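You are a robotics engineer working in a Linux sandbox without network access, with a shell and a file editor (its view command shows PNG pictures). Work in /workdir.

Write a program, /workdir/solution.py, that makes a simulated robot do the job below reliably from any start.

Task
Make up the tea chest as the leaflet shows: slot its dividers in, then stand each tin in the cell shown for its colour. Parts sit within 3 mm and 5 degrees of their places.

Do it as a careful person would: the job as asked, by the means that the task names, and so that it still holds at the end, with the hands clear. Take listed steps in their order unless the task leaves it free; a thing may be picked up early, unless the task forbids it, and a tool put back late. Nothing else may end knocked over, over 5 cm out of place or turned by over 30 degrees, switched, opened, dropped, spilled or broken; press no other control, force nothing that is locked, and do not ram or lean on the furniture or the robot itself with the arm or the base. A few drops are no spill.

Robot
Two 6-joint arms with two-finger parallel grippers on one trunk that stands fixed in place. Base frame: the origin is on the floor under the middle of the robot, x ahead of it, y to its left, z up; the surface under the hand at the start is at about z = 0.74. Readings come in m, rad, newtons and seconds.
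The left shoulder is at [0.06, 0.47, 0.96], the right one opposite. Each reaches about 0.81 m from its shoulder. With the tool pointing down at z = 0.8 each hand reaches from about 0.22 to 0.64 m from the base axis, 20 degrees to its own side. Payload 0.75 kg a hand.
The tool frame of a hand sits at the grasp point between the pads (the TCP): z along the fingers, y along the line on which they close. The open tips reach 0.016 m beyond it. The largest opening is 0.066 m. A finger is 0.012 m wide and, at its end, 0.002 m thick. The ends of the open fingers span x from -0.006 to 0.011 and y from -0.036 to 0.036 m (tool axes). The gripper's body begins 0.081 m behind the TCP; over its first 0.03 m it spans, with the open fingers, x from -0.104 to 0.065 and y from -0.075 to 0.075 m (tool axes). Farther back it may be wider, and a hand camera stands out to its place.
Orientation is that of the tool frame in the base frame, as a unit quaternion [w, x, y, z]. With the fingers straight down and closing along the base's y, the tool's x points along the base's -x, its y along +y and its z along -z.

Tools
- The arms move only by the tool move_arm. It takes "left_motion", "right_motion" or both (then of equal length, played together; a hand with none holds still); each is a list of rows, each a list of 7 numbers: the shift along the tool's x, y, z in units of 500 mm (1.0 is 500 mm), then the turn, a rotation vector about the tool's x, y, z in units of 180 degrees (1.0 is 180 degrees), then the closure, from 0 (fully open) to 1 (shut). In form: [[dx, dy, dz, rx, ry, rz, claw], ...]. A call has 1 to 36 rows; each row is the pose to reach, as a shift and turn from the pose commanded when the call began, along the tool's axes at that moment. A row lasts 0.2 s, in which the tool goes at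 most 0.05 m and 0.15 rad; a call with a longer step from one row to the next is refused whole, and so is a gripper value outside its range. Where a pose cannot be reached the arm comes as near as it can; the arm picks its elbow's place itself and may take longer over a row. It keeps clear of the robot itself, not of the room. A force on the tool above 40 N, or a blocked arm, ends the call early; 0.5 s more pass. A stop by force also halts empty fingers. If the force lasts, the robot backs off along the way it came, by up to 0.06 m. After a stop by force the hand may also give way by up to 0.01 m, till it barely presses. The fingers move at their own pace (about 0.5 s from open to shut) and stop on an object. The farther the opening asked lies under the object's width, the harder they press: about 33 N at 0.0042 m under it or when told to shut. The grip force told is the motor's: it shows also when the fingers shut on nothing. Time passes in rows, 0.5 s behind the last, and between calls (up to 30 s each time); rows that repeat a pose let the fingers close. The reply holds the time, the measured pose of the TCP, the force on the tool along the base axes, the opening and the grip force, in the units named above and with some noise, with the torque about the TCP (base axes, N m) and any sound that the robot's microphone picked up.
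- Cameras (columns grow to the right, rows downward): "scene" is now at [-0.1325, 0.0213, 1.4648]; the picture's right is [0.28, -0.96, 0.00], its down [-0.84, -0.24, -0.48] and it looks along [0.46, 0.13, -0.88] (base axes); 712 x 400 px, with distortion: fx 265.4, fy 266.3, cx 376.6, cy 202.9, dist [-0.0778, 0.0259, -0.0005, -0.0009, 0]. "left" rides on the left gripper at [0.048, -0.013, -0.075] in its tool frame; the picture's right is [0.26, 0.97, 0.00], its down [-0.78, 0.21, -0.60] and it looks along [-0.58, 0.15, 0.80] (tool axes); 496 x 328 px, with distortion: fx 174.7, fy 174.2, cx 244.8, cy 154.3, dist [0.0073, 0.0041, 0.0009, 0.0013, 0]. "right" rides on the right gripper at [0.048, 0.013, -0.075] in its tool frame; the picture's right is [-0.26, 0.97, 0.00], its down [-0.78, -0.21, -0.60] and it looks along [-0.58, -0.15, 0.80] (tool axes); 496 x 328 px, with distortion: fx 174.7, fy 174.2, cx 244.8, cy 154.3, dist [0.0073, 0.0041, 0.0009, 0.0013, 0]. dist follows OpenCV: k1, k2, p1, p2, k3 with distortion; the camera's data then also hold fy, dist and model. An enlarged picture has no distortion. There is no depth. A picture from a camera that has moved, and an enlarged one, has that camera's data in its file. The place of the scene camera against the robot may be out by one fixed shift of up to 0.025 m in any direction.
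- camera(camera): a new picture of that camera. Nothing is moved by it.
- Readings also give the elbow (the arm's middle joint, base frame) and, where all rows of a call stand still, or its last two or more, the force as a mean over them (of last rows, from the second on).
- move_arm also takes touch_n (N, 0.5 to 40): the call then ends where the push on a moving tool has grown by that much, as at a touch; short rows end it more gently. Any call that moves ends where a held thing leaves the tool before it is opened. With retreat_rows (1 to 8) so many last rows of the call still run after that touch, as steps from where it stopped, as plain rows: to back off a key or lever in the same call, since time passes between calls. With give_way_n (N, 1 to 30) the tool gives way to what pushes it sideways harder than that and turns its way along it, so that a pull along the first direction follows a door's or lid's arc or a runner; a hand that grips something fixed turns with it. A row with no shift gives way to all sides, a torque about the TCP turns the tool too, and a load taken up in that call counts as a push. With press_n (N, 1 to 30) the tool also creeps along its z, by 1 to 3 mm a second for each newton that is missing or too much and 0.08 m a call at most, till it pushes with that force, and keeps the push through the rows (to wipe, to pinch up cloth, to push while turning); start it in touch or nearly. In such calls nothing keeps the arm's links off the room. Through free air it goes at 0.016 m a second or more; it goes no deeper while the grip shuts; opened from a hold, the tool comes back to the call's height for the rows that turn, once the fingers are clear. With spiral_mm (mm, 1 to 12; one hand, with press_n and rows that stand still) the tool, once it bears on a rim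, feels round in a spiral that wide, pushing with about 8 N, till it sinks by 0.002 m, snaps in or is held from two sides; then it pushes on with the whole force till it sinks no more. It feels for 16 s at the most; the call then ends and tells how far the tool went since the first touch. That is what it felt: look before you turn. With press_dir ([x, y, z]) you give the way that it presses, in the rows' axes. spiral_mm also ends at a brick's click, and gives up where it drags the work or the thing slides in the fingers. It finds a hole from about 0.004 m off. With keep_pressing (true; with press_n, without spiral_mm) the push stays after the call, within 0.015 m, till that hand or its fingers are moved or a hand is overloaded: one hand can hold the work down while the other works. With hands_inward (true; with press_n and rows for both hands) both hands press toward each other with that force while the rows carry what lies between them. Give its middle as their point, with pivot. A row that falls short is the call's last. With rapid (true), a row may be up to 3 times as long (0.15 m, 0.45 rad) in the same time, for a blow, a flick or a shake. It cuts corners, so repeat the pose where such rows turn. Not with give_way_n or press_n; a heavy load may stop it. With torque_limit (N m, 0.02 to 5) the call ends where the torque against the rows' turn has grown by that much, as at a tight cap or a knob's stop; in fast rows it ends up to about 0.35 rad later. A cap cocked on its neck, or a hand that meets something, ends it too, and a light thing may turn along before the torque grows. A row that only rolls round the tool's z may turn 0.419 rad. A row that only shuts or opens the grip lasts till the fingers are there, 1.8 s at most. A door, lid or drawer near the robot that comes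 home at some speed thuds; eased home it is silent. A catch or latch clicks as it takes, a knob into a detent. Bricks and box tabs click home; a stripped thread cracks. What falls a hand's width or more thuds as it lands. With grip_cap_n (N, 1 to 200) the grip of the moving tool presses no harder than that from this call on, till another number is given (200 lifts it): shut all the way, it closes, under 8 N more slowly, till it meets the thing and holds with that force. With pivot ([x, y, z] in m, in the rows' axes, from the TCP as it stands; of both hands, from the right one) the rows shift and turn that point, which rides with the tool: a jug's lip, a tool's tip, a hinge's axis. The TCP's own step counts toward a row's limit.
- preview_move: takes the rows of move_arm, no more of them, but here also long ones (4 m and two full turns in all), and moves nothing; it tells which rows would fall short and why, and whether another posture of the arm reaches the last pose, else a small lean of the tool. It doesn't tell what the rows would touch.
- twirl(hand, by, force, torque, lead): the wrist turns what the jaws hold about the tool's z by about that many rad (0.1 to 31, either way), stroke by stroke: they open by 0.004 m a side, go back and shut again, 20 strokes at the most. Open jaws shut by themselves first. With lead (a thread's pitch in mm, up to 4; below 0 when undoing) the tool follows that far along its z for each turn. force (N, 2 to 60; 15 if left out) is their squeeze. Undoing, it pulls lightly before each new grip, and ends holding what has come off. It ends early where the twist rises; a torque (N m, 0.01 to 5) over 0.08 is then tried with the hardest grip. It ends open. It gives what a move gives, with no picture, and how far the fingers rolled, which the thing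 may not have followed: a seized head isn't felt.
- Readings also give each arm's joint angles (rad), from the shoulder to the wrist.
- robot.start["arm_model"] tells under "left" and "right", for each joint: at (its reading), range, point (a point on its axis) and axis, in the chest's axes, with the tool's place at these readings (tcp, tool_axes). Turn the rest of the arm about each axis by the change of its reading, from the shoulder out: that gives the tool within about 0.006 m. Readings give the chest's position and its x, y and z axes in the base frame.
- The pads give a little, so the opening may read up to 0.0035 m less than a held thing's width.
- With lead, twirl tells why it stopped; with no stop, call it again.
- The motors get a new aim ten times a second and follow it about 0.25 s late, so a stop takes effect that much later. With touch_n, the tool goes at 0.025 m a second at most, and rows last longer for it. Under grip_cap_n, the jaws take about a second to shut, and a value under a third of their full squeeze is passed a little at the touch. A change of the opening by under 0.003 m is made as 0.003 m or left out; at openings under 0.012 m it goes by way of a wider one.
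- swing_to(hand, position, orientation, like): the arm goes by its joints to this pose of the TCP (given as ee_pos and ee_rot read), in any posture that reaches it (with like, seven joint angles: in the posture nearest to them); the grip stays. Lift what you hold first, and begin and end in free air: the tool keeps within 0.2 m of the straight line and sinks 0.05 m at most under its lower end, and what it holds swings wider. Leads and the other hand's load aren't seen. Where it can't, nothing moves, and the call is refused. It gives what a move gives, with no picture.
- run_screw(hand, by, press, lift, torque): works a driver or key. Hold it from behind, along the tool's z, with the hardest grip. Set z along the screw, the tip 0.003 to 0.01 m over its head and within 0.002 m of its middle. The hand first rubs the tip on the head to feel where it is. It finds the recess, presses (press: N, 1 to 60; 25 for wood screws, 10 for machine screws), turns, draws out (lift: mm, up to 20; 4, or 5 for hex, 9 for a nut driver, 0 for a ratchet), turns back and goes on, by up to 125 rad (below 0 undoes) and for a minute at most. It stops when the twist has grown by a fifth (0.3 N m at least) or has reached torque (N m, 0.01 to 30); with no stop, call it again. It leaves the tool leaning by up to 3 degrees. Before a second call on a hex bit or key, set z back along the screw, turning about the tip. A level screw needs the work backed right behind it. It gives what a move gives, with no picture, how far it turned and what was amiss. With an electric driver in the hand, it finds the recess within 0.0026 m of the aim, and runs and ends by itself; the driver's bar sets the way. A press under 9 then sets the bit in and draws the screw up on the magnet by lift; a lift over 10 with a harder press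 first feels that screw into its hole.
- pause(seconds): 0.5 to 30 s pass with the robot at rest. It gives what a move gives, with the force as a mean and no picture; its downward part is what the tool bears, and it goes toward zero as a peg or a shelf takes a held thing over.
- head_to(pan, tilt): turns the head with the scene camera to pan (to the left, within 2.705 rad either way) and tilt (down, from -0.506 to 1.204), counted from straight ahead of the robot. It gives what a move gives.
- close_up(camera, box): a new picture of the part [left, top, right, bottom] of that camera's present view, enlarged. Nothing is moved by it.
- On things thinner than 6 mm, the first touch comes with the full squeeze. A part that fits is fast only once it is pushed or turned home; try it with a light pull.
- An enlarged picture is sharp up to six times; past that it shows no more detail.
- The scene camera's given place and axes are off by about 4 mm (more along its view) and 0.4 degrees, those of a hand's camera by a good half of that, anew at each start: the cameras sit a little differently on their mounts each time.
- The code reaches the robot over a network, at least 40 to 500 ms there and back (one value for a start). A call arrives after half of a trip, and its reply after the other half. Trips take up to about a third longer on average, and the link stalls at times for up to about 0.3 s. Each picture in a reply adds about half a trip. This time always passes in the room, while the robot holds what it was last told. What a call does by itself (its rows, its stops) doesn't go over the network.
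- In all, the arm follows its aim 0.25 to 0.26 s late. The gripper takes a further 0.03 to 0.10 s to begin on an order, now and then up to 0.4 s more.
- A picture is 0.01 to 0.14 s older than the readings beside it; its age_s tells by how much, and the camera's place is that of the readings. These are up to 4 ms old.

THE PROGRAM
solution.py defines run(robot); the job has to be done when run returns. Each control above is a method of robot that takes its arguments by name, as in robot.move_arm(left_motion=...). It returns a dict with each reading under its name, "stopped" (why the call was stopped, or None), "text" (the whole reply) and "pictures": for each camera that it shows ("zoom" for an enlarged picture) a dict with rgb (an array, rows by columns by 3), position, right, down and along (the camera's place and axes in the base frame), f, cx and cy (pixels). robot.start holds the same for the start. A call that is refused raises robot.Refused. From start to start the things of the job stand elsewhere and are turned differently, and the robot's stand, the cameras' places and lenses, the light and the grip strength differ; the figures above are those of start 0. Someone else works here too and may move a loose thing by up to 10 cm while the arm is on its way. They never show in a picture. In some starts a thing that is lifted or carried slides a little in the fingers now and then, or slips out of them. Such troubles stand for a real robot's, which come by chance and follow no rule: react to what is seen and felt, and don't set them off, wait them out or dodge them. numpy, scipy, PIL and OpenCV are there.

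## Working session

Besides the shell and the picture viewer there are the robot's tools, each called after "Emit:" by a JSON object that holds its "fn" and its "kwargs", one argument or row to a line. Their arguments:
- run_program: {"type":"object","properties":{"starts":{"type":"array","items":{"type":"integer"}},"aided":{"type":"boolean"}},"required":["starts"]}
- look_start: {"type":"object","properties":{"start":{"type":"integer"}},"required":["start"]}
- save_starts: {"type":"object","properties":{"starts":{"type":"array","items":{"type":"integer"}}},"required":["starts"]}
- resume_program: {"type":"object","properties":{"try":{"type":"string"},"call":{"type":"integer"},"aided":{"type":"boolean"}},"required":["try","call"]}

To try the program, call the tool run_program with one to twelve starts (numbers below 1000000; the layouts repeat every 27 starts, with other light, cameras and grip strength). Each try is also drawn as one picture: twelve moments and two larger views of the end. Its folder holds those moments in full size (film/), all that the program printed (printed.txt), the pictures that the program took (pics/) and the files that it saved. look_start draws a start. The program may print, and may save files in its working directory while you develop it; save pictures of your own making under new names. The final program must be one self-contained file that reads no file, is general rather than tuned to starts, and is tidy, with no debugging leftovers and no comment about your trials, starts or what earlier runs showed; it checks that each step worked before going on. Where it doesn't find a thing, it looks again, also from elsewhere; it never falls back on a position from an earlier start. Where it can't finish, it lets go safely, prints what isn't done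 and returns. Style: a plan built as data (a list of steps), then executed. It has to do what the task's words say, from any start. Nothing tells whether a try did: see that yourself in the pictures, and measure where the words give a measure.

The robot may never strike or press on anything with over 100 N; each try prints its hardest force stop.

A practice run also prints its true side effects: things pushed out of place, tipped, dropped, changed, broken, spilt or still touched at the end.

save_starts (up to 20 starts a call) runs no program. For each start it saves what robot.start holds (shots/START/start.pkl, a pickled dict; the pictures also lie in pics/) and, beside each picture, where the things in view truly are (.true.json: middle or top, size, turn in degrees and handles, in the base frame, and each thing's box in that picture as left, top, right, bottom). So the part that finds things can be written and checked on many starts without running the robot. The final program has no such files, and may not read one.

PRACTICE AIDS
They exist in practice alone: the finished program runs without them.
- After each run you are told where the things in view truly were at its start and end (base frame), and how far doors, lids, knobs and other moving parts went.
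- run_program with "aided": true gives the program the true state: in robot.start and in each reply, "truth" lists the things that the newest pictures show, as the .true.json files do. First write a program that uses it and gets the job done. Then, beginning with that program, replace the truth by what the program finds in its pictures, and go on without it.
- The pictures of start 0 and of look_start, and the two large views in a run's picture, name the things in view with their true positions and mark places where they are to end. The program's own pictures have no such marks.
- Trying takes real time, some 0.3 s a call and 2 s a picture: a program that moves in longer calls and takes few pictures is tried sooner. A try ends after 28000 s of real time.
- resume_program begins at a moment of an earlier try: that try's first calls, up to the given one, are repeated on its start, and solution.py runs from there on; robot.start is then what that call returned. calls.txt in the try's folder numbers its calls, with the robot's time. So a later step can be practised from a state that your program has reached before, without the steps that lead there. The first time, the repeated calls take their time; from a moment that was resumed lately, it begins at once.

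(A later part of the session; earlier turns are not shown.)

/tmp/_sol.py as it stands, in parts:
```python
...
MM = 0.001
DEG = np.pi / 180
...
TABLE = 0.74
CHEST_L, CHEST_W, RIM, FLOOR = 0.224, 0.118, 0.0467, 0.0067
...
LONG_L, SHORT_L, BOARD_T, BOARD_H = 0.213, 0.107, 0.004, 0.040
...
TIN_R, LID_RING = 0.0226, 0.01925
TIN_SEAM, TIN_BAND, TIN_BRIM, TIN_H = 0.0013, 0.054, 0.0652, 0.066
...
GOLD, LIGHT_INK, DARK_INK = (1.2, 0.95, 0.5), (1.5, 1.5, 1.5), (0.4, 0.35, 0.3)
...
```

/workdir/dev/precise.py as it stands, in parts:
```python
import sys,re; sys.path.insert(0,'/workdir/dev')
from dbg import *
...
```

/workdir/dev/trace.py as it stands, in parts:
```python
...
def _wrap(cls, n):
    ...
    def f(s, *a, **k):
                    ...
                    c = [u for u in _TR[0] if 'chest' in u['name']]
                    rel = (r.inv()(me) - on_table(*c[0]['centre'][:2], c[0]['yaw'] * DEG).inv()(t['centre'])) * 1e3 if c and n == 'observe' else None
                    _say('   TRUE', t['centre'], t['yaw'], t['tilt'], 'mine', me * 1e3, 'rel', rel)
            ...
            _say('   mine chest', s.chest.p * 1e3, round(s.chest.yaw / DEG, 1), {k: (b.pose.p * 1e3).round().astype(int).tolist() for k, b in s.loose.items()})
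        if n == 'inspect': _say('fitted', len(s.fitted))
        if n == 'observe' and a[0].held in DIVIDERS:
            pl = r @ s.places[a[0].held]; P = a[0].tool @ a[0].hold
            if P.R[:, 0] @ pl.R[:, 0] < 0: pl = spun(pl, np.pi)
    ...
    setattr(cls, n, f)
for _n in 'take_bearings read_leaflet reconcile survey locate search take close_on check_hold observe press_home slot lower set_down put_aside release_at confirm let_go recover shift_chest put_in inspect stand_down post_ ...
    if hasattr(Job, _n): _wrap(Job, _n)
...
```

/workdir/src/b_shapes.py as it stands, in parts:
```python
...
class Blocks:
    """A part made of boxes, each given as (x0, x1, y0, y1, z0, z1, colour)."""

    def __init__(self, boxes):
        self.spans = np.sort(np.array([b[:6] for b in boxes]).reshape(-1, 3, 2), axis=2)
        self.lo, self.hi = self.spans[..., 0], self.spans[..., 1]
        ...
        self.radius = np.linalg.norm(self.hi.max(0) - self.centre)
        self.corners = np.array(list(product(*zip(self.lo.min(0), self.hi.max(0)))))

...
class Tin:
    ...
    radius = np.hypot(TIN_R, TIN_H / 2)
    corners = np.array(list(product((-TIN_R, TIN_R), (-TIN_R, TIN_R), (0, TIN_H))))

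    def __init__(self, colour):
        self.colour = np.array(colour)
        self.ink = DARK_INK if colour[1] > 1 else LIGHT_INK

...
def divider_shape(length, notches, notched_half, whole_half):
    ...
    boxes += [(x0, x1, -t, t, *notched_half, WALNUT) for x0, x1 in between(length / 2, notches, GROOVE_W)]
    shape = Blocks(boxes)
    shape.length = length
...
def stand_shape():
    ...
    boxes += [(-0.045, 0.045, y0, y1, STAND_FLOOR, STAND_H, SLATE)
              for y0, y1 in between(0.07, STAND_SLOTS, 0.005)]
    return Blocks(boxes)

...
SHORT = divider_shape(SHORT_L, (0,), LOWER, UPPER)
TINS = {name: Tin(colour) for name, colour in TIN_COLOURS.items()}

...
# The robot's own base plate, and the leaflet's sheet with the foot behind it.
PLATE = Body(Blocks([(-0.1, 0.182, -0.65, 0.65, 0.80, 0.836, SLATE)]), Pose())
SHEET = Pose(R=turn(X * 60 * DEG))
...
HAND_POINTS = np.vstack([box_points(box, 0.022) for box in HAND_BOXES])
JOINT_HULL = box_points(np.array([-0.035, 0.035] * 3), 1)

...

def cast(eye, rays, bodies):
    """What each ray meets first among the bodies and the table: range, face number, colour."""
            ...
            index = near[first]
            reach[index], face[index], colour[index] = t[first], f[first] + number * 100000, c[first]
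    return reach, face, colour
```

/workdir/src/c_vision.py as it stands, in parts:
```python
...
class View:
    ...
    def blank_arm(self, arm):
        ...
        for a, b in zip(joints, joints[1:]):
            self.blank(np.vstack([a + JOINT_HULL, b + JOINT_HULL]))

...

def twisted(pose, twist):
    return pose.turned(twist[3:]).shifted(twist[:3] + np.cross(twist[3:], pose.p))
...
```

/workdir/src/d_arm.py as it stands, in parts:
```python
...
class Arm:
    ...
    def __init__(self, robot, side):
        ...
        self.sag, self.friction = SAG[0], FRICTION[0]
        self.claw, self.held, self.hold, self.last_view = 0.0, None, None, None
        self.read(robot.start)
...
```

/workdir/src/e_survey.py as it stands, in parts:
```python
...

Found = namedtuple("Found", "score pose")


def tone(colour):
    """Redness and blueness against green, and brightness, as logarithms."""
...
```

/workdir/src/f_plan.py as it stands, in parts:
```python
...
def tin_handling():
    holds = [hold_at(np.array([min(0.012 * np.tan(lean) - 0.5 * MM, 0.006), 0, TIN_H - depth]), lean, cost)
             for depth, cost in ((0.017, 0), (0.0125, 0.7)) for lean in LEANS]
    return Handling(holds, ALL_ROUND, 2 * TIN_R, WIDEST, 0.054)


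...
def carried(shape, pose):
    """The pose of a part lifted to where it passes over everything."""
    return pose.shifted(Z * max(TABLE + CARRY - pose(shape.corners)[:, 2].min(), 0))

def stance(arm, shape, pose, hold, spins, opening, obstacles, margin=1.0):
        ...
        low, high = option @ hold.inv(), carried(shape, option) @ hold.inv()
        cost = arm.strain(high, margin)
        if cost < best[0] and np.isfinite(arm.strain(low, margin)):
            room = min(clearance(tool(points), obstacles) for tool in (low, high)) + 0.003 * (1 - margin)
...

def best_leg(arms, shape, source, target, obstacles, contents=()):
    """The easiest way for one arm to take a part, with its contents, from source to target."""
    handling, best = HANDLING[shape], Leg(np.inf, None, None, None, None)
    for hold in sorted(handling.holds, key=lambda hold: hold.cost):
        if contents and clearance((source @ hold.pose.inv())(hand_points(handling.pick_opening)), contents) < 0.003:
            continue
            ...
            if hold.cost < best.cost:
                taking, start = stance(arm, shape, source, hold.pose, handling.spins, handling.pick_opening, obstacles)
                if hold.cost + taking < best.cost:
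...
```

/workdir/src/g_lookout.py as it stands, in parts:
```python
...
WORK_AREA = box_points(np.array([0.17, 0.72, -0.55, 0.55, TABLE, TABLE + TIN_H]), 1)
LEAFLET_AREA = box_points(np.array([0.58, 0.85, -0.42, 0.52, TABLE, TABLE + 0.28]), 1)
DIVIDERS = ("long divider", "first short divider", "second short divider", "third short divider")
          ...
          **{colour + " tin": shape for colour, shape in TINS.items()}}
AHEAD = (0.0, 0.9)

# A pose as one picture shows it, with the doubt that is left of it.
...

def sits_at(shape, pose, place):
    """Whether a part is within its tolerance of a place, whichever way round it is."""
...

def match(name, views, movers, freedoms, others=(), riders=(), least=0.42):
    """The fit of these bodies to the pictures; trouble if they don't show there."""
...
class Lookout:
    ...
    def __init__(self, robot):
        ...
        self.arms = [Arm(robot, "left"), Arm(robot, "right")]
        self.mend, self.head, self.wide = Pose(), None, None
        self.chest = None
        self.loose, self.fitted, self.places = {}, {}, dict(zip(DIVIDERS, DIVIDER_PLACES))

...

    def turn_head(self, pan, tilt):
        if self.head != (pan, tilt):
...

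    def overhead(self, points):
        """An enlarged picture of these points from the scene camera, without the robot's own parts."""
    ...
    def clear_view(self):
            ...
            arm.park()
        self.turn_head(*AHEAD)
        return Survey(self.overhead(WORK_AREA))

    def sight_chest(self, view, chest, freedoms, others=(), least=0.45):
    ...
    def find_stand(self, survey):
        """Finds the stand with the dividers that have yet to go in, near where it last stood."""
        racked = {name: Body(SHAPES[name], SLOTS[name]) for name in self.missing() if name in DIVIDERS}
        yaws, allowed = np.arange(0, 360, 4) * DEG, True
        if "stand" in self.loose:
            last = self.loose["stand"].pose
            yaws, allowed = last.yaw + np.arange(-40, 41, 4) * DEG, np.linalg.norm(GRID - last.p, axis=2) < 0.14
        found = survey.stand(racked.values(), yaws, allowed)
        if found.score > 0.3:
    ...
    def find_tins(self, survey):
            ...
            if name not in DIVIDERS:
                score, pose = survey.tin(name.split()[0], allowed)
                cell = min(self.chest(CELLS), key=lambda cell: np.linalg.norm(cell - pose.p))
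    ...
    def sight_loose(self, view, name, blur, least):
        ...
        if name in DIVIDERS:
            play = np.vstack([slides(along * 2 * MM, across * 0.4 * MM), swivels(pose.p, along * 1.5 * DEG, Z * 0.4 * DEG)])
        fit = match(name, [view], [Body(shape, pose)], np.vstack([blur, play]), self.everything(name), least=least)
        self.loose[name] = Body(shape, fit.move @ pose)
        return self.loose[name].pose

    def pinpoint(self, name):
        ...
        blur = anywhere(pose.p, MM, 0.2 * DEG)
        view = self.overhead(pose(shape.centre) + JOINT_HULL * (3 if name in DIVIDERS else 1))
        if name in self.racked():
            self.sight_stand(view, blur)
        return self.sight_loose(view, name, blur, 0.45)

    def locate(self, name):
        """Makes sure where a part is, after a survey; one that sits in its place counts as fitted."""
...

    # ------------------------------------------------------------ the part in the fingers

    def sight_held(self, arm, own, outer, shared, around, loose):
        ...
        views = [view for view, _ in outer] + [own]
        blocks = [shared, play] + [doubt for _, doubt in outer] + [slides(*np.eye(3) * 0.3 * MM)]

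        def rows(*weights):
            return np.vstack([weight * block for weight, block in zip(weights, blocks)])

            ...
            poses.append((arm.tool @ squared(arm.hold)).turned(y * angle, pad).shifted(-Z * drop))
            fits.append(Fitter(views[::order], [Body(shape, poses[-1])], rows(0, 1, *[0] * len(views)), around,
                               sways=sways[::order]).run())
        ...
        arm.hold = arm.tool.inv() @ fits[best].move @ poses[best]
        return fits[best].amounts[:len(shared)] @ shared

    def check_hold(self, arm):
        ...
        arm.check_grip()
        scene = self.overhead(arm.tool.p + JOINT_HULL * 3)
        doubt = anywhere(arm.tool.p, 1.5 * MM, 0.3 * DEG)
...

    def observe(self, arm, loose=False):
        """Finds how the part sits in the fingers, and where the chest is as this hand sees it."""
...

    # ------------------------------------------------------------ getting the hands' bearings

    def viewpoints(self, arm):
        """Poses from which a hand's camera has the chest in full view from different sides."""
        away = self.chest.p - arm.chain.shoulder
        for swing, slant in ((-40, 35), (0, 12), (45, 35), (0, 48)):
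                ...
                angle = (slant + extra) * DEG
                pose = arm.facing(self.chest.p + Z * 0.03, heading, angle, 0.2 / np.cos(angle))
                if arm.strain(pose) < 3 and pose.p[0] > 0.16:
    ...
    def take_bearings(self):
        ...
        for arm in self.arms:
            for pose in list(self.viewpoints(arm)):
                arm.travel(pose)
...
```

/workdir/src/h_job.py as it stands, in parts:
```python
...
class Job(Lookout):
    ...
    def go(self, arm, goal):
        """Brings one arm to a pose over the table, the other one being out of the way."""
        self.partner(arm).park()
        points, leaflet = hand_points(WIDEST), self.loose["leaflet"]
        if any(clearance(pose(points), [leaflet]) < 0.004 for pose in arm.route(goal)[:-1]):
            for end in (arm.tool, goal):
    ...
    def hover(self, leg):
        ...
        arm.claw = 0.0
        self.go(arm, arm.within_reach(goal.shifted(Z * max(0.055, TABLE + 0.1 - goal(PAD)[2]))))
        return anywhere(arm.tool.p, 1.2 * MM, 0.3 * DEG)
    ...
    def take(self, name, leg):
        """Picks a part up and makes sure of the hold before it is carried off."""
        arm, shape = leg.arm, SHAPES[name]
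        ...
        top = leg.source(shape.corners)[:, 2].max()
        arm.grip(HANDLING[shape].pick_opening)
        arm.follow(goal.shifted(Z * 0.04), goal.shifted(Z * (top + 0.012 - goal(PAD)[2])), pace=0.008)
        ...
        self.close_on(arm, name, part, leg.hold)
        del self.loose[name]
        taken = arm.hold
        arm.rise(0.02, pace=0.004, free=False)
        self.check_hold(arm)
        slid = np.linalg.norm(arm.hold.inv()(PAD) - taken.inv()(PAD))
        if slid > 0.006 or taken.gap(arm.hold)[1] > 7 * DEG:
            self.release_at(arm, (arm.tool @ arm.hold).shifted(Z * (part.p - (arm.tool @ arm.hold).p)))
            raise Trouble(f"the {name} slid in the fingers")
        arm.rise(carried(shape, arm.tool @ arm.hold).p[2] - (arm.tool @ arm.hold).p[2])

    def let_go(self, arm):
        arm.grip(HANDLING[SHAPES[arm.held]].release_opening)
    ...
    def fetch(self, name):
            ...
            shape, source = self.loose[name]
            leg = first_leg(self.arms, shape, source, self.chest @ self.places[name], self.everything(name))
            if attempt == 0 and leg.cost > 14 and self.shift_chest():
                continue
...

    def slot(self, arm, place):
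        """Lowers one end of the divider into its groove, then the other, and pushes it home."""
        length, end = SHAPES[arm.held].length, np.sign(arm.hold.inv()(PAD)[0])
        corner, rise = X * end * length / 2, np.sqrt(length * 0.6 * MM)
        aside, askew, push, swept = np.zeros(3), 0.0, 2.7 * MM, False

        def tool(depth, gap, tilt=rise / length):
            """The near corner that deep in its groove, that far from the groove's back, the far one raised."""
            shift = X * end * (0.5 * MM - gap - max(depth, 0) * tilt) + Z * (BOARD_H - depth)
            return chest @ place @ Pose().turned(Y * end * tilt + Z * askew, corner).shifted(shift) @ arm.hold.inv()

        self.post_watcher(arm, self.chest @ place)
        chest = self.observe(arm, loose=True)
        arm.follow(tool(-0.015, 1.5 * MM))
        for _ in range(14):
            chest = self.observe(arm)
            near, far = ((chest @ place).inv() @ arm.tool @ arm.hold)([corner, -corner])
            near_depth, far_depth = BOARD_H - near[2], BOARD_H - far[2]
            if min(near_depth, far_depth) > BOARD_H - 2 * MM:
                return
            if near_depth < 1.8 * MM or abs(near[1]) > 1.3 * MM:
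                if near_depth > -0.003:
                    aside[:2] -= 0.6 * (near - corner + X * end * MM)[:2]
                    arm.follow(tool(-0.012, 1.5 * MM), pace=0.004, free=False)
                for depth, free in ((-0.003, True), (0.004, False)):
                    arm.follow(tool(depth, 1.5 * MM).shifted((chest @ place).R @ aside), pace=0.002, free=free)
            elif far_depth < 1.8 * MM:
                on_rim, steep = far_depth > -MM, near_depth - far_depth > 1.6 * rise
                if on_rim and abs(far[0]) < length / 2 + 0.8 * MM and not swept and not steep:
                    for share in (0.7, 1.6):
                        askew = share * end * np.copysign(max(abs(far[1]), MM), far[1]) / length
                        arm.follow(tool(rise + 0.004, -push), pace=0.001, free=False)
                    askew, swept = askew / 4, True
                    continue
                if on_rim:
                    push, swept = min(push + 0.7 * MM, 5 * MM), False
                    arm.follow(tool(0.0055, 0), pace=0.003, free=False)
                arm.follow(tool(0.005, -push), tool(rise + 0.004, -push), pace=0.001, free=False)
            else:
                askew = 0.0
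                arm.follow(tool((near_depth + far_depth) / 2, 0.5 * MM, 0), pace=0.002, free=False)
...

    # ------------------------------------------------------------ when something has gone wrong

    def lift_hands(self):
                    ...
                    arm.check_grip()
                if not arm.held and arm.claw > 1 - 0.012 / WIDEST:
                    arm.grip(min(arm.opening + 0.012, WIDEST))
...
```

```bash
cd /workdir && python - <<'EOF'
import sys; sys.path.insert(0,'/workdir/dev')
from ed import *
# ---------------- shapes: colour names
sub(B,'''    def __init__(self, boxes):
        self.spans''','''    def __init__(self, boxes, shade=None):
        self.shade = shade
        self.spans''')
sub(B,'''    def __init__(self, colour):
        self.colour = np.array(colour)
        self.ink = DARK_INK if colour[1] > 1 else LIGHT_INK''','''    def __init__(self, shade):
        self.shade, self.colour = shade, np.array(TIN_COLOURS[shade])
        self.ink = DARK_INK if self.colour[1] > 1 else LIGHT_INK''')
sub(B,'TINS = {name: Tin(colour) for name, colour in TIN_COLOURS.items()}','TINS = {name: Tin(name) for name in TIN_COLOURS}')
sub(B,'shape = Blocks(boxes)','shape = Blocks(boxes, "walnut")')
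sub(B,'''STAND_SLOTS, 0.005)]
    return Blocks(boxes)''','''STAND_SLOTS, 0.005)]
    return Blocks(boxes, "black")''')
sub(B,'0.80, 0.836, SLATE)]), Pose())','0.80, 0.836, SLATE)], "black"), Pose())')
sub(B,'"""A part made of boxes, each given as (x0, x1, y0, y1, z0, z1, colour)."""','"""A thing made of boxes, each given as (x0, x1, y0, y1, z0, z1, colour); shade names the colour it passes for."""')
sub(B,'f[first] + number * 100000','f[first] + number * FACES')
sub(B,'def cast(eye','FACES = 100000\n\n\ndef cast(eye')
sub(B,'what each ray meets first','what each ray meets first') if 0 else None
# ---------------- survey: clues and silhouettes
sub(E,'Found = namedtuple("Found", "score pose")','''Found = namedtuple("Found", "score pose")

# A lattice of rays from an eye, how far each runs to something known, and how much it shows a part's colour.
Clues = namedtuple("Clues", "eye rays reach weight")''')
open(E,'a').write('''
    def clues(self, shape, known, stride):
        """What speaks for a part along each ray, where no known body of its colour is in the way."""
        view = self.view
        pixels = np.stack(np.meshgrid(*[np.arange(0, size, stride) for size in view.size]), -1)
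        rays = unit(np.dstack([(pixels - view.c) / view.f, np.ones(pixels.shape[:2])]) @ view.pose.R.T)
        reach, face, _ = cast(view.pose.p, rays.reshape(-1, 3), known)
        confusing = np.array([False] + [body.shape is LEAFLET or body.shape.shade == shape.shade for body in known])
        share = view.sample(pixels, cv2.blur(self.shares[shape.shade].astype(np.float32), (stride, stride)))
        weight = (share - 0.25) * view.shows(pixels) * ~confusing[face // FACES].reshape(share.shape)
        return Clues(view.pose.p, rays, reach.reshape(share.shape), weight)

    def patches(self, shape, known):
        """Points over the table where the biggest unexplained patches of a part's colour are."""
        eye, rays, _, weight = self.clues(shape, known, 2)
        points = eye + rays * ((TABLE + 0.04 - eye[2]) / np.minimum(rays[..., 2:], -0.1))
        on_table_top = (points[..., 0] > 0.1) & (points[..., 0] < 0.8) & (np.abs(points[..., 1]) < 0.8)
        size = 0.006 * self.view.f[0] / (eye[2] - TABLE)
        mass = cv2.GaussianBlur(np.maximum(weight, -0.05) * on_table_top, (0, 0), size)
        for _ in range(3):
            index = np.unravel_index(mass.argmax(), mass.shape)
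            if mass[index] > 0.08:
                yield points[index]
            mass[np.linalg.norm(points - points[index], axis=2) < shape.radius + 0.02] = 0


def likely_poses(shape, point, views, count=480):
    """Poses of a part near a point whose outline covers most of its colour in the views, bred from random ones."""
    near = []
    for eye, rays, reach, weight in views:
        keep = np.linalg.norm(np.cross(point - eye, rays), axis=2) < 1.6 * shape.radius + 0.025
        near.append(Clues(eye, rays[keep], reach[keep] + 0.003, weight[keep] / (np.maximum(weight[keep], 0).sum() + 9)))

    def cover(pose):
        sunk = max(TABLE - pose(shape.hull)[:, 2].min() - 0.003, 0)
        return sum(weight @ (shape.hit(pose.inv()(eye), rays @ pose.R)[0] < reach)
                   for eye, rays, reach, weight in near) - 20 * sunk

    rng, ray = np.random.default_rng(0), unit(point - near[0].eye)
    poses = [Pose(point + rng.normal(0, shape.radius / 4, 3) + rng.normal(0, 0.03) * ray - R @ shape.centre, R)
             for R in Rotation.from_quat(rng.normal(size=(count, 4))).as_matrix()]
    for noise in (1, 0.8, 0.6, 0.45, 0.3, 0.2):
        best = sorted(poses, key=cover, reverse=True)[:count // 16]
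        poses = best + [pose.turned(rng.normal(0, noise * 0.3, 3), pose(shape.centre)).shifted(rng.normal(0, noise * 0.007, 3))
                        for pose in best for _ in range(7)]
    return best[:12:4]
''')
sub(B,'''        self.corners = np.array(list(product(*zip(self.lo.min(0), self.hi.max(0)))))''','''        self.hull = np.array(list(product(*zip(self.lo.min(0), self.hi.max(0)))))''')
sub(B,'''    corners = np.array(list(product((-TIN_R, TIN_R), (-TIN_R, TIN_R), (0, TIN_H))))''','''    hull = np.vstack([ring(TIN_R, 0, 12), ring(TIN_R, TIN_H, 12)])''')
for f in (P,G,H):
    s=open(f).read().replace('.corners','.hull'); open(f,'w').write(s)
sub(H,'waist = np.linspace(shape.hull[0], shape.hull[-1], 12) * [1, 0, 0] + Z * 0.025','waist = np.linspace(-X, X, 12) * shape.hull[:, 0].max() + Z * 0.025')
# ---------------- plan
sub(P,'''    holds = [hold_at(np.array([min(0.012 * np.tan(lean) - 0.5 * MM, 0.006), 0, TIN_H - depth]), lean, cost)
             for depth, cost in ((0.017, 0), (0.0125, 0.7)) for lean in LEANS]
''','''    holds = [hold_at(np.array([min(0.012 * np.tan(lean) - 0.5 * MM, 0.006), 0, TIN_H - depth]), lean, cost)
             for depth, cost in ((0.017, 0), (0.0125, 0.7)) for lean in LEANS]
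    holds += [hold_at(Z * (TIN_H - 0.02), -lean, 2) for lean in LEANS[2:7]]
''')
sub(P,'''        cost = arm.strain(high, margin)
''','''        cost = arm.strain(high, margin) if abs(low.R[2, 1]) < 0.2 else np.inf
''')
sub(P,'''def best_leg(''','''def pick_opening(shape, source):
    """How far the fingers are opened for a part: less for one that is in the chest."""
    in_chest = source.tilt < 10 * DEG and FLOOR / 2 < source.p[2] - TABLE < RIM - 0.01
    return HANDLING[shape].release_opening if in_chest and isinstance(shape, Tin) else HANDLING[shape].pick_opening


def best_leg(''')
sub(P,'''    handling, best = HANDLING[shape], Leg(np.inf, None, None, None, None)
''','''    handling, opening, best = HANDLING[shape], pick_opening(shape, source), Leg(np.inf, None, None, None, None)
''')
sub(P,'(hand_points(handling.pick_opening)), contents)','(hand_points(opening)), contents)')
sub(P,'handling.spins, handling.pick_opening, obstacles)','handling.spins, opening, obstacles)')
# ---------------- arm
sub(D,'self.claw, self.held, self.hold, self.last_view = 0.0, None, None, None','self.claw, self.held, self.hold, self.bias, self.last_view = 0.0, None, None, None, None')
# ---------------- lookout
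cut(G,'def sits_at(','def match(','''def seated(shape, local, slack=0.0):
    """Whether a part is well within its tolerance, given its pose against its place."""
    askew = 0 if isinstance(shape, Tin) else wrap(local.yaw, np.pi)
    off = np.linalg.norm(local(shape.centre) - shape.centre)
    return off < 2.4 * MM + slack and max(abs(askew), local.tilt) < 4 * DEG


def begun(shape, local):
    """Whether a part is well on its way in, given its pose against its place."""
    askew = 0 if isinstance(shape, Tin) else wrap(local.yaw, np.pi)
    return np.hypot(*local.p[:2]) < 0.007 and local.p[2] < 0.028 and max(abs(askew), local.tilt) < 9 * DEG


def at_rest(shape, pose):
    """A pose that was found freely, made level where it nearly is; a tin is rolled till its y is level."""
    if pose.tilt < 4 * DEG and abs(pose.p[2] - TABLE) < 0.003:
        return level(pose)
    return spun(pose, np.arctan2(pose.R[2, 1], pose.R[2, 0])) if isinstance(shape, Tin) else pose


''')
sub(G,'''        self.mend, self.head, self.wide = Pose(), None, None
        self.chest = None
''','''        self.mend, self.wide, self.latest, self.close_view, self.chest = Pose(), None, None, None, None
''')
cut(G,'    def turn_head(','    def overhead(','')
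sub(G,'''        self.turn_head(*AHEAD)
        return Survey(self.overhead(WORK_AREA))
''','''        if self.wide is None:
            self.robot.head_to(pan=0.0, tilt=0.9)
            self.wide = View(self.robot.camera(camera="scene")["pictures"]["scene"])
        self.latest = Survey(self.overhead(WORK_AREA))
        return self.latest
''')
sub(G,'AHEAD = (0.0, 0.9)\n','')
sub(G,'LEAFLET_AREA =','WHOLE_TABLE = box_points(np.array([0.17, 0.8, -0.8, 0.8, TABLE, TABLE + TIN_H]), 1)\nLEAFLET_AREA =')
sub(G,'''                return self.sight_chest(self.overhead(pose(CHEST.hull * 1.2)), pose, fine, least=0.55).pose
''','''                view = self.overhead(pose(CHEST.hull * 1.2))
                pose = self.sight_chest(view, pose, fine, least=0.55).pose
                view.pose, self.close_view = level(pose) @ pose.inv() @ view.pose, view
                return pose
''')
sub(G,'''        racked = {name: Body(SHAPES[name], SLOTS[name]) for name in self.missing() if name in DIVIDERS}
        yaws, allowed = np.arange(0, 360, 4) * DEG, True
        if "stand" in self.loose:
            last = self.loose["stand"].pose
            yaws, allowed = last.yaw + np.arange(-40, 41, 4) * DEG, np.linalg.norm(GRID - last.p, axis=2) < 0.14
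''','''        names, yaws, allowed = DIVIDERS, np.arange(0, 360, 4) * DEG, True
        if "stand" in self.loose:
            names, last = self.racked(), self.loose["stand"].pose
            yaws, allowed = last.yaw + np.arange(-40, 41, 4) * DEG, np.linalg.norm(GRID - last.p, axis=2) < 0.14
        racked = {name: Body(SHAPES[name], SLOTS[name]) for name in names}
''')
sub(G,'with the dividers that have yet to go in, near','with the dividers that are still in it, near')
sub(G,'survey.tin(name.split()[0], allowed)','survey.tin(SHAPES[name].shade, allowed)')
sub(G,'''            play = np.vstack([slides(along * 2 * MM, across * 0.4 * MM), swivels(pose.p, along * 1.5 * DEG, Z * 0.4 * DEG)])
''','''            play = np.vstack([slides(along * 2 * MM, across * 0.4 * MM),
                              swivels(pose.p, along * 1.5 * DEG, Z * 0.4 * DEG)])
        if pose.tilt > 3 * DEG:
            play = anywhere(pose(shape.centre), 2.5 * MM, 3 * DEG)
''')
cut(G,'    def locate(self','    # ------------------------------------------------------------ the part in the fingers','''    def sight_placed(self, view, name, chest):
        """The pose against its place of a part that is in it, or nearly."""
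        shape, place = SHAPES[name], chest @ self.places[name]
        along, across, _ = place.R.T
        play = np.vstack([slides(along * 0.5 * MM, across * 0.4 * MM, Z * 2.5 * MM), swivels(place.p, across * 1.5 * DEG)])
        if name not in DIVIDERS:
            play = slides(X * 2 * MM, Y * 2 * MM)
        freedoms = np.vstack([play, anywhere(place.p, 0.2 * MM, 0.2 * DEG)])
        around = [Body(CHEST, chest)] + moved([body for other, body in self.fitted.items() if other != name], chest)
        return place.inv() @ match(name, [view], [Body(shape, place)], freedoms, around, least=0.36).move @ place

    def review(self, name):
        """Books a part that the last survey shows in its place as fitted or, if it is not quite home, as loose."""
        shape, place = SHAPES[name], self.chest @ self.places[name]
        self.fitted.pop(name, None)
        lid = place(ring(0.012, TIN_H))
        if name not in DIVIDERS and max(TINS, key=lambda colour: self.latest.share(colour, lid)) != shape.shade:
            raise Trouble(f"the {name} is not in its cell")
        local = self.sight_placed(self.close_view, name, self.chest)
        self.loose[name] = Body(shape, place @ local)
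        if seated(shape, local):
            self.fitted[name] = Body(self.loose.pop(name).shape, self.places[name])

    def inspect(self, names):
        """Looks these parts over with the hands clear."""
        self.survey()
        for name in names:
            with suppress(Trouble):
                self.review(name)

    def locate(self, name):
        """Makes sure where a part is, after a survey: where it was last seen, in its place, in its slot or elsewhere."""
        shape, place = SHAPES[name], self.chest @ self.places[name]
        if name in self.loose and not begun(shape, place.inv() @ self.loose[name].pose):
            with suppress(Trouble):
                return self.pinpoint(name)
        with suppress(Trouble):
            return self.review(name)
        if name in DIVIDERS:
            self.loose[name] = Body(shape, self.loose["stand"].pose @ SLOTS[name])
            with suppress(Trouble):
                return self.pinpoint(name)
        self.loose.pop(name, None)
        self.search(name)

    def vantages(self):
        """Surveys from one place after another."""
        yield self.clear_view()
        for arm, heading in product(self.arms, (0, 1)):
            for pose in list(self.viewpoints(arm, np.array([0.35, arm.chain.shoulder[1] / 2, TABLE + 0.15])))[heading::2][:1]:
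                self.partner(arm).park()
                arm.travel(pose)
                yield Survey(arm.look())
        self.clear_view()
        yield Survey(self.overhead(WHOLE_TABLE))

    def search(self, name):
        """Finds a part however it lies, by its colour."""
        for survey in self.vantages():
            for point in survey.patches(SHAPES[name], self.everything()):
                with suppress(Trouble):
                    return self.examine(name, point)
        raise Trouble(f"the {name} is nowhere in view")

    def examine(self, name, point):
        """Works out how a part lies near a point, from the scene camera and a hand's."""
        shape, known = SHAPES[name], self.everything()
        self.clear_view()
        views = [self.overhead(point + CUBE * (shape.radius + 0.06))]
        for arm in sorted(self.arms, key=lambda arm: np.linalg.norm(arm.chain.shoulder - point)):
            for pose in list(self.viewpoints(arm, point + Z * 0.02))[:3 - len(views)]:
                self.partner(arm).park()
                arm.travel(pose)
                views.append(arm.look())
        clues = [Survey(view).clues(shape, known, max(2, int(0.003 * view.f[0] / np.linalg.norm(view.pose.p - point))))
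                 for view in views]
        poses = [pose.turned(pose.R[:, 0] * angle, pose(shape.centre))
                 for pose in likely_poses(shape, point, clues) for angle in (0, np.pi)]
        fits = []
        for pose in poses:
            blocks = [anywhere(pose(shape.centre), 0.004, 6 * DEG)] + [slides(*np.eye(3) * 1.5 * MM)] * len(views)
            freedoms, *sways = apart(blocks)
            fits.append(Fitter(views, [Body(shape, pose)], freedoms, known, sways=sways).run())
        best = likeliest(fits)
        if fits[best].score < 0.36 or fits[best].count < 40:
            raise Trouble(f"the {name} is not there")
        self.loose[name] = Body(shape, at_rest(shape, fits[best].move @ poses[best]))

''')
cut(G,'        blocks = [shared, play]','        order = ','''        blocks = [shared, play] + [doubt for _, doubt in outer] + [slides(*np.eye(3) * 0.3 * MM)]
        common, freedoms, *sways = apart(blocks)
        sways = [sway - common for sway in sways[:-1]] + sways[-1:]
''')
cut(G,'            fits.append(Fitter(views[::order]','        return fits[best].amounts','''            fits.append(Fitter(views[::order], [Body(shape, poses[-1])], freedoms, around, sways=sways[::order]).run())
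            if fits[-1].score > (0.48 if loose else 0.36) or fits[0].count < 40:
                break
        best = likeliest(fits)
        if fits[best].score < 0.33:
            if fits[0].count < 40:
                return np.zeros(6)
            raise Trouble(f"the {arm.held} does not show in the fingers")
        arm.hold = arm.tool.inv() @ fits[best].move @ poses[best]
''')
sub(C,'def twisted(','''def apart(blocks):
    """For each block of freedoms, the rows of all blocks with only its own not zero."""
    return [np.vstack([other * (j == k) for j, other in enumerate(blocks)]) for k in range(len(blocks))]


def twisted(''')
cut(G,'    def observe(self',"    # ------------------------------------------------------------ getting the hands' bearings",'''    def observe(self, arm, place, loose=False):
        """Finds how the part sits in the fingers, and gives its place as this hand sees it."""
        own, watcher = arm.look(), self.partner(arm)
        arm.check_grip()
        held = Body(SHAPES[arm.held], arm.tool @ arm.hold)
        region = np.vstack([pose(held.shape.hull) + 0.015 * step for pose in (held.pose, self.chest @ place) for step in CUBE])
        nudge, sights = along_table(self.chest.p, 0.003, 1 * DEG), []
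        with suppress(Trouble):
            scene, blur = self.overhead(np.vstack([region, self.chest(CHEST.hull)])), anywhere(self.chest.p, 0.6 * MM, 0.15 * DEG)
            sights.append((scene, self.sight_chest(scene, self.chest, np.vstack([blur, nudge]), [held], 0.55)))
            self.chest, nudge = level(sights[0][1].pose), nudge / 8
        if not watcher.resting:
            with suppress(Trouble):
                side, blur = watcher.look(region), anywhere(region.mean(0), 0.0025, 0.4 * DEG)
                side.blank_arm(arm)
                sights.insert(0, (side, self.sight_chest(side, self.chest, blur, [held])))
        chest = (arm.bias or Pose()) @ self.chest
        doubt = np.vstack([anywhere(arm.tool.p, 1.2 * MM, 0.25 * DEG) * (0.5 if arm.bias else 1), nudge])
        try:
            chest, doubt = self.sight_chest(own, chest, doubt, [held], 0.4)
        except Trouble:
            if not (sights and arm.bias):
                raise
        for view, sight in sights:
            view.pose = chest @ sight.pose.inv() @ view.pose
        shared = np.vstack([doubt, slides(X * 0.5 * MM, Y * 0.5 * MM, unit(chest.p - own.pose.p) * 1.2 * MM)])
        around = [Body(CHEST, chest)] + self.inside(chest) + self.others()
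        outer = [(view, sight.doubt) for view, sight in sights]
        chest = twisted(chest, self.sight_held(arm, own, outer, shared, around, loose))
        arm.bias = chest @ self.chest.inv()
        return chest @ place

''')
sub(G,'''    def viewpoints(self, arm):
        """Poses from which a hand's camera has the chest in full view from different sides."""
        away = self.chest.p - arm.chain.shoulder''','''    def viewpoints(self, arm, point):
        """Poses from which a hand's camera has a point in clear view from different sides."""
        away = point - arm.chain.shoulder''')
sub(G,'arm.facing(self.chest.p + Z * 0.03, heading','arm.facing(point, heading')
sub(G,'list(self.viewpoints(arm)):','list(self.viewpoints(arm, self.chest.p + Z * 0.03)):')
sub(G,'JOINT_HULL * (3 if name in DIVIDERS else 1))','CUBE * (0.105 if name in DIVIDERS else 0.035))')
sub(G,'JOINT_HULL * 3)','CUBE * 0.105)')
sub(G,'        return self.sight_loose(view, name, blur, 0.45)','        self.sight_loose(view, name, blur, 0.48)')
sub(B,'JOINT_HULL = box_points(np.array([-0.035, 0.035] * 3), 1)','CUBE = np.array(list(product((-1, 1), repeat=3)))')
sub(C,'a + JOINT_HULL, b + JOINT_HULL','a + 0.035 * CUBE, b + 0.035 * CUBE')
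# ---------------- job
sub(H,'''        self.partner(arm).park()
        points, leaflet''','''        self.partner(arm).park()
        arm.bias = None
        points, leaflet''')
sub(H,'max(0.055, TABLE + 0.1 - goal(PAD)[2])','max(0.055, TABLE + 0.095 - goal(hand_points(WIDEST))[:, 2].min())')
sub(H,'arm.grip(HANDLING[shape].pick_opening)','arm.grip(pick_opening(shape, leg.source))')
sub(H,'''        del self.loose[name]
        taken = arm.hold
''','''        del self.loose[name]
        if not self.under_way(arm):
            self.lift(arm, part)

    def under_way(self, arm):
        return begun(SHAPES[arm.held], (self.chest @ self.places[arm.held]).inv() @ arm.tool @ arm.hold)

    def lift(self, arm, source):
        """Lifts the part a little to try the hold, and then to where it passes over everything."""
        name, taken = arm.held, arm.hold
''')
sub(H,'''        """Picks a part up and makes sure of the hold before it is carried off."""''','''        """Grips a part, looking at it twice on the way down, and lifts it unless it only has to be set right."""''')
cut(H,'        slid = np.linalg.norm','    def let_go','''        part, slid = arm.tool @ arm.hold, np.linalg.norm(arm.hold.inv()(PAD) - taken.inv()(PAD))
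        if slid > 0.006 or taken.gap(arm.hold)[1] > 7 * DEG and source.tilt < 3 * DEG:
            self.release_at(arm, part.shifted(Z * (source.p - part.p)))
            raise Trouble(f"the {name} slid in the fingers")
        arm.rise(carried(SHAPES[name], part).p[2] - part.p[2])

''')
cut(H,'    def slot(self','    # ------------------------------------------------------------ when something','''    def slot(self, arm, place):
        """Lowers one end of the divider into its groove, then the other, and pushes it home."""
        length, end = SHAPES[arm.held].length, np.sign(arm.hold.inv()(PAD)[0])
        corner, rise = X * end * length / 2, np.sqrt(length * 0.6 * MM)
        aside, askew, push, swept, stuck = np.zeros(3), 0.0, 2.3 * MM, False, 0

        def tool(depth, gap, tilt=rise / length):
            """The near corner that deep in its groove, that far from the groove's back, the far one raised."""
            shift = X * end * (0.5 * MM - gap - max(depth, 0) * tilt) + Z * (BOARD_H - depth)
            return seat @ Pose().turned(Y * end * tilt + Z * askew, corner).shifted(shift) @ arm.hold.inv()

        self.post_watcher(arm, self.chest @ place)
        for number in range(18):
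            seat = self.observe(arm, place, loose=number == 0)
            near, far = (seat.inv() @ arm.tool @ arm.hold)([corner, -corner])
            near_depth, far_depth = BOARD_H - near[2], BOARD_H - far[2]
            if min(near_depth, far_depth) > BOARD_H - 2 * MM:
                return
            if stuck > 3:
                break
            if near_depth < -0.025:
                arm.follow(tool(-0.015, 1.5 * MM))
            elif stuck % 2 and min(near_depth, far_depth) < 0.016:
                arm.rise(max(near_depth, far_depth) + 0.014, pace=0.003, free=False)
                aside, askew, push, swept, stuck = np.zeros(3), 0.0, 2.3 * MM, False, stuck + 1
            elif near_depth < 1.8 * MM or abs(near[1]) > 1.3 * MM and near_depth < 0.008:
                if near_depth > -0.003:
                    aside[:2] -= 0.6 * (near - corner + X * end * MM)[:2]
                    arm.follow(tool(-0.012, 1.5 * MM), pace=0.004, free=False)
                for depth, free in ((-0.003, True), (0.004, False)):
                    arm.follow(tool(depth, 1.5 * MM).shifted(seat.R @ aside), pace=0.002, free=free)
            elif far_depth < 1.8 * MM:
                on_rim, steep = far_depth > -MM, near_depth - far_depth > 1.6 * rise
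                if on_rim and abs(far[0]) < length / 2 + 0.8 * MM and not swept and not steep:
                    for share in (0.7, 1.6):
                        askew = share * end * np.copysign(max(abs(far[1]), MM), far[1]) / length
                        arm.follow(tool(rise + 0.0045, -push), pace=0.001, free=False)
                    askew, swept = askew / 4, True
                    continue
                if on_rim:
                    push, swept = min(push + 0.7 * MM, 4.5 * MM), False
                    arm.follow(tool(0.0055, 0), pace=0.003, free=False)
                arm.follow(tool(0.005, -push), tool(rise + 0.0045, -push), pace=0.001, free=False)
            else:
                askew = 0.0
                arm.follow(tool(0.7 * max(near_depth, far_depth) + 0.3 * min(near_depth, far_depth), 0.5 * MM, 0),
                           pace=0.002, free=False)
                stuck += not self.press_home(arm, tool(BOARD_H, 0.5 * MM, 0))
        raise Trouble(f"the {arm.held} does not go in")

    def lower(self, arm, place):
        """Lowers the tin into its cell; where it meets an edge, lifts it, looks and tries a little aside."""
        def tool(height):
            return seat.shifted(Z * height + aside) @ arm.hold.inv()

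        for aside in np.array([(0, 0, 0), (0, 0, 0), (1, 1, 0), (-1, -1, 0), (1, -1, 0), (-1, 1, 0), (0, 0, 0)]) * MM:
            seat = self.observe(arm, place, loose=True)
            height = (seat.inv() @ arm.tool @ arm.hold).p[2]
            if height < 0.008:
                return self.centre(arm, seat)
            arm.follow(tool(np.clip(height, BOARD_H + 0.011, BOARD_H + 0.03)), tool(BOARD_H + 0.011), pace=0.007)
            arm.follow(tool(BOARD_H + 0.004), pace=0.003)
            arm.follow(tool(BOARD_H - 0.007), pace=0.002, free=False)
            if arm.tool.p[2] - tool(BOARD_H - 0.007).p[2] > 0.0035 or not self.press_home(arm, tool(0.005)):
                arm.rise(tool(BOARD_H + 0.015).p[2] - arm.tool.p[2], pace=0.005, free=False)
                if self.partner(arm).resting:
                    self.post_watcher(arm, seat)
        raise Trouble(f"the {arm.held} does not go in")

    def centre(self, arm, seat):
        """Stands the tin on the floor of its cell, again and again till it is in the middle."""
        aside = np.zeros(3)
        for near_enough in np.linspace(0.7, 1.4, 8) * MM:
            for height in (0.005, -0.5 * MM):
                arm.follow(seat.shifted(aside + Z * height) @ arm.hold.inv(), pace=0.002, free=False)
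            miss = ((arm.tool @ arm.hold)(Tin.centre) - seat(Tin.centre)) * [1, 1, 0]
            if np.linalg.norm(miss) < near_enough:
                return
            aside = 0.8 * aside - 0.5 * miss

    def confirm(self, arm, name):
        """Checks with the hand's camera that the part sits in its place."""
        arm.grip(WIDEST)
        view, part = arm.look(), Body(SHAPES[name], self.chest @ self.places[name])
        chest = self.sight_chest(view, self.chest, anywhere(arm.tool.p, 1.5 * MM, 0.3 * DEG), [part]).pose
        if not seated(part.shape, self.sight_placed(view, name, chest), slack=MM):
            raise Trouble(f"the {name} is not seated")
        self.fitted[name] = Body(part.shape, self.places[name])

    def put_in(self, name):
        shape, handling = SHAPES[name], HANDLING[SHAPES[name]]
        arm = next((arm for arm in self.arms if arm.held == name), None) or self.fetch(name)
        if name in self.fitted:
            return
        place = self.chest @ self.places[name]
        if self.under_way(arm):
            target = spun(place, (place.inv() @ arm.tool @ arm.hold).yaw)
            if name in DIVIDERS:
                target = min((place, spun(place, np.pi)), key=lambda pose: pose.gap(target)[1])
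        else:
            target = stance(arm, shape, place, arm.hold, handling.spins, handling.release_opening,
                            self.everything(), margin=0.2)[1]
            if target is None:
                self.put_aside(arm)
                raise Trouble(f"the {name} cannot go in as it was held")
            self.bring(arm, target)
        (self.slot if name in DIVIDERS else self.lower)(arm, self.chest.inv() @ target)
        self.let_go(arm)
        self.confirm(arm, name)

''')
sub(H,'''                if not arm.held and arm.claw > 1''','''                if arm.held and self.under_way(arm) and (arm.tool @ arm.hold).p[2] < TABLE + FLOOR + 0.006:
                    self.let_go(arm)
                if not arm.held and arm.claw > 1''')
sub(H,'''            leg = first_leg(self.arms, shape, source, self.chest @ self.places[name], self.everything(name))
''','''            free = [arm for arm in self.arms if not arm.held]
            leg = first_leg(free, shape, source, self.chest @ self.places[name], self.everything(name))
''')
T='/workdir/dev/trace.py'
sub(T,"rel = (r.inv()(me)","rel = ((r @ a[1].inv()).inv()(me)")
sub(T,"pl = r @ s.places[a[0].held]; P","pl = r; P")
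sub(T,"locate search take","locate search examine review centre lift take")
sub(T,"        if n == 'inspect':","""        if n == 'centre': _say('centred', (a[1].inv()((a[0].tool @ a[0].hold)(Tin.centre)) - Tin.centre) * 1e3)
        if n == 'examine':
            b = s.loose[a[0]]; _say('found', b.pose(b.shape.centre) * 1e3, 'tilt', round(b.pose.tilt / DEG), 'axis', b.pose.R[:, 2], [(t['centre'], t['tilt']) for t in _TR[0] if a[0].split()[-2] in t['name']])
        if n == 'inspect':""")
EOF
./build.sh dev/trace.py && python -c "import solution" && grep -n "corners\|JOINT_HULL\|turn_head\|sits_at\|check_seat" src/*.py dev/trace.py | head
```

```text
src/b_shapes.py:185:        corners = finger_sections(opening, side)
src/b_shapes.py:186:        rings = np.vstack([np.linspace(corners[0], corners[1], 10), corners[2:]])
```

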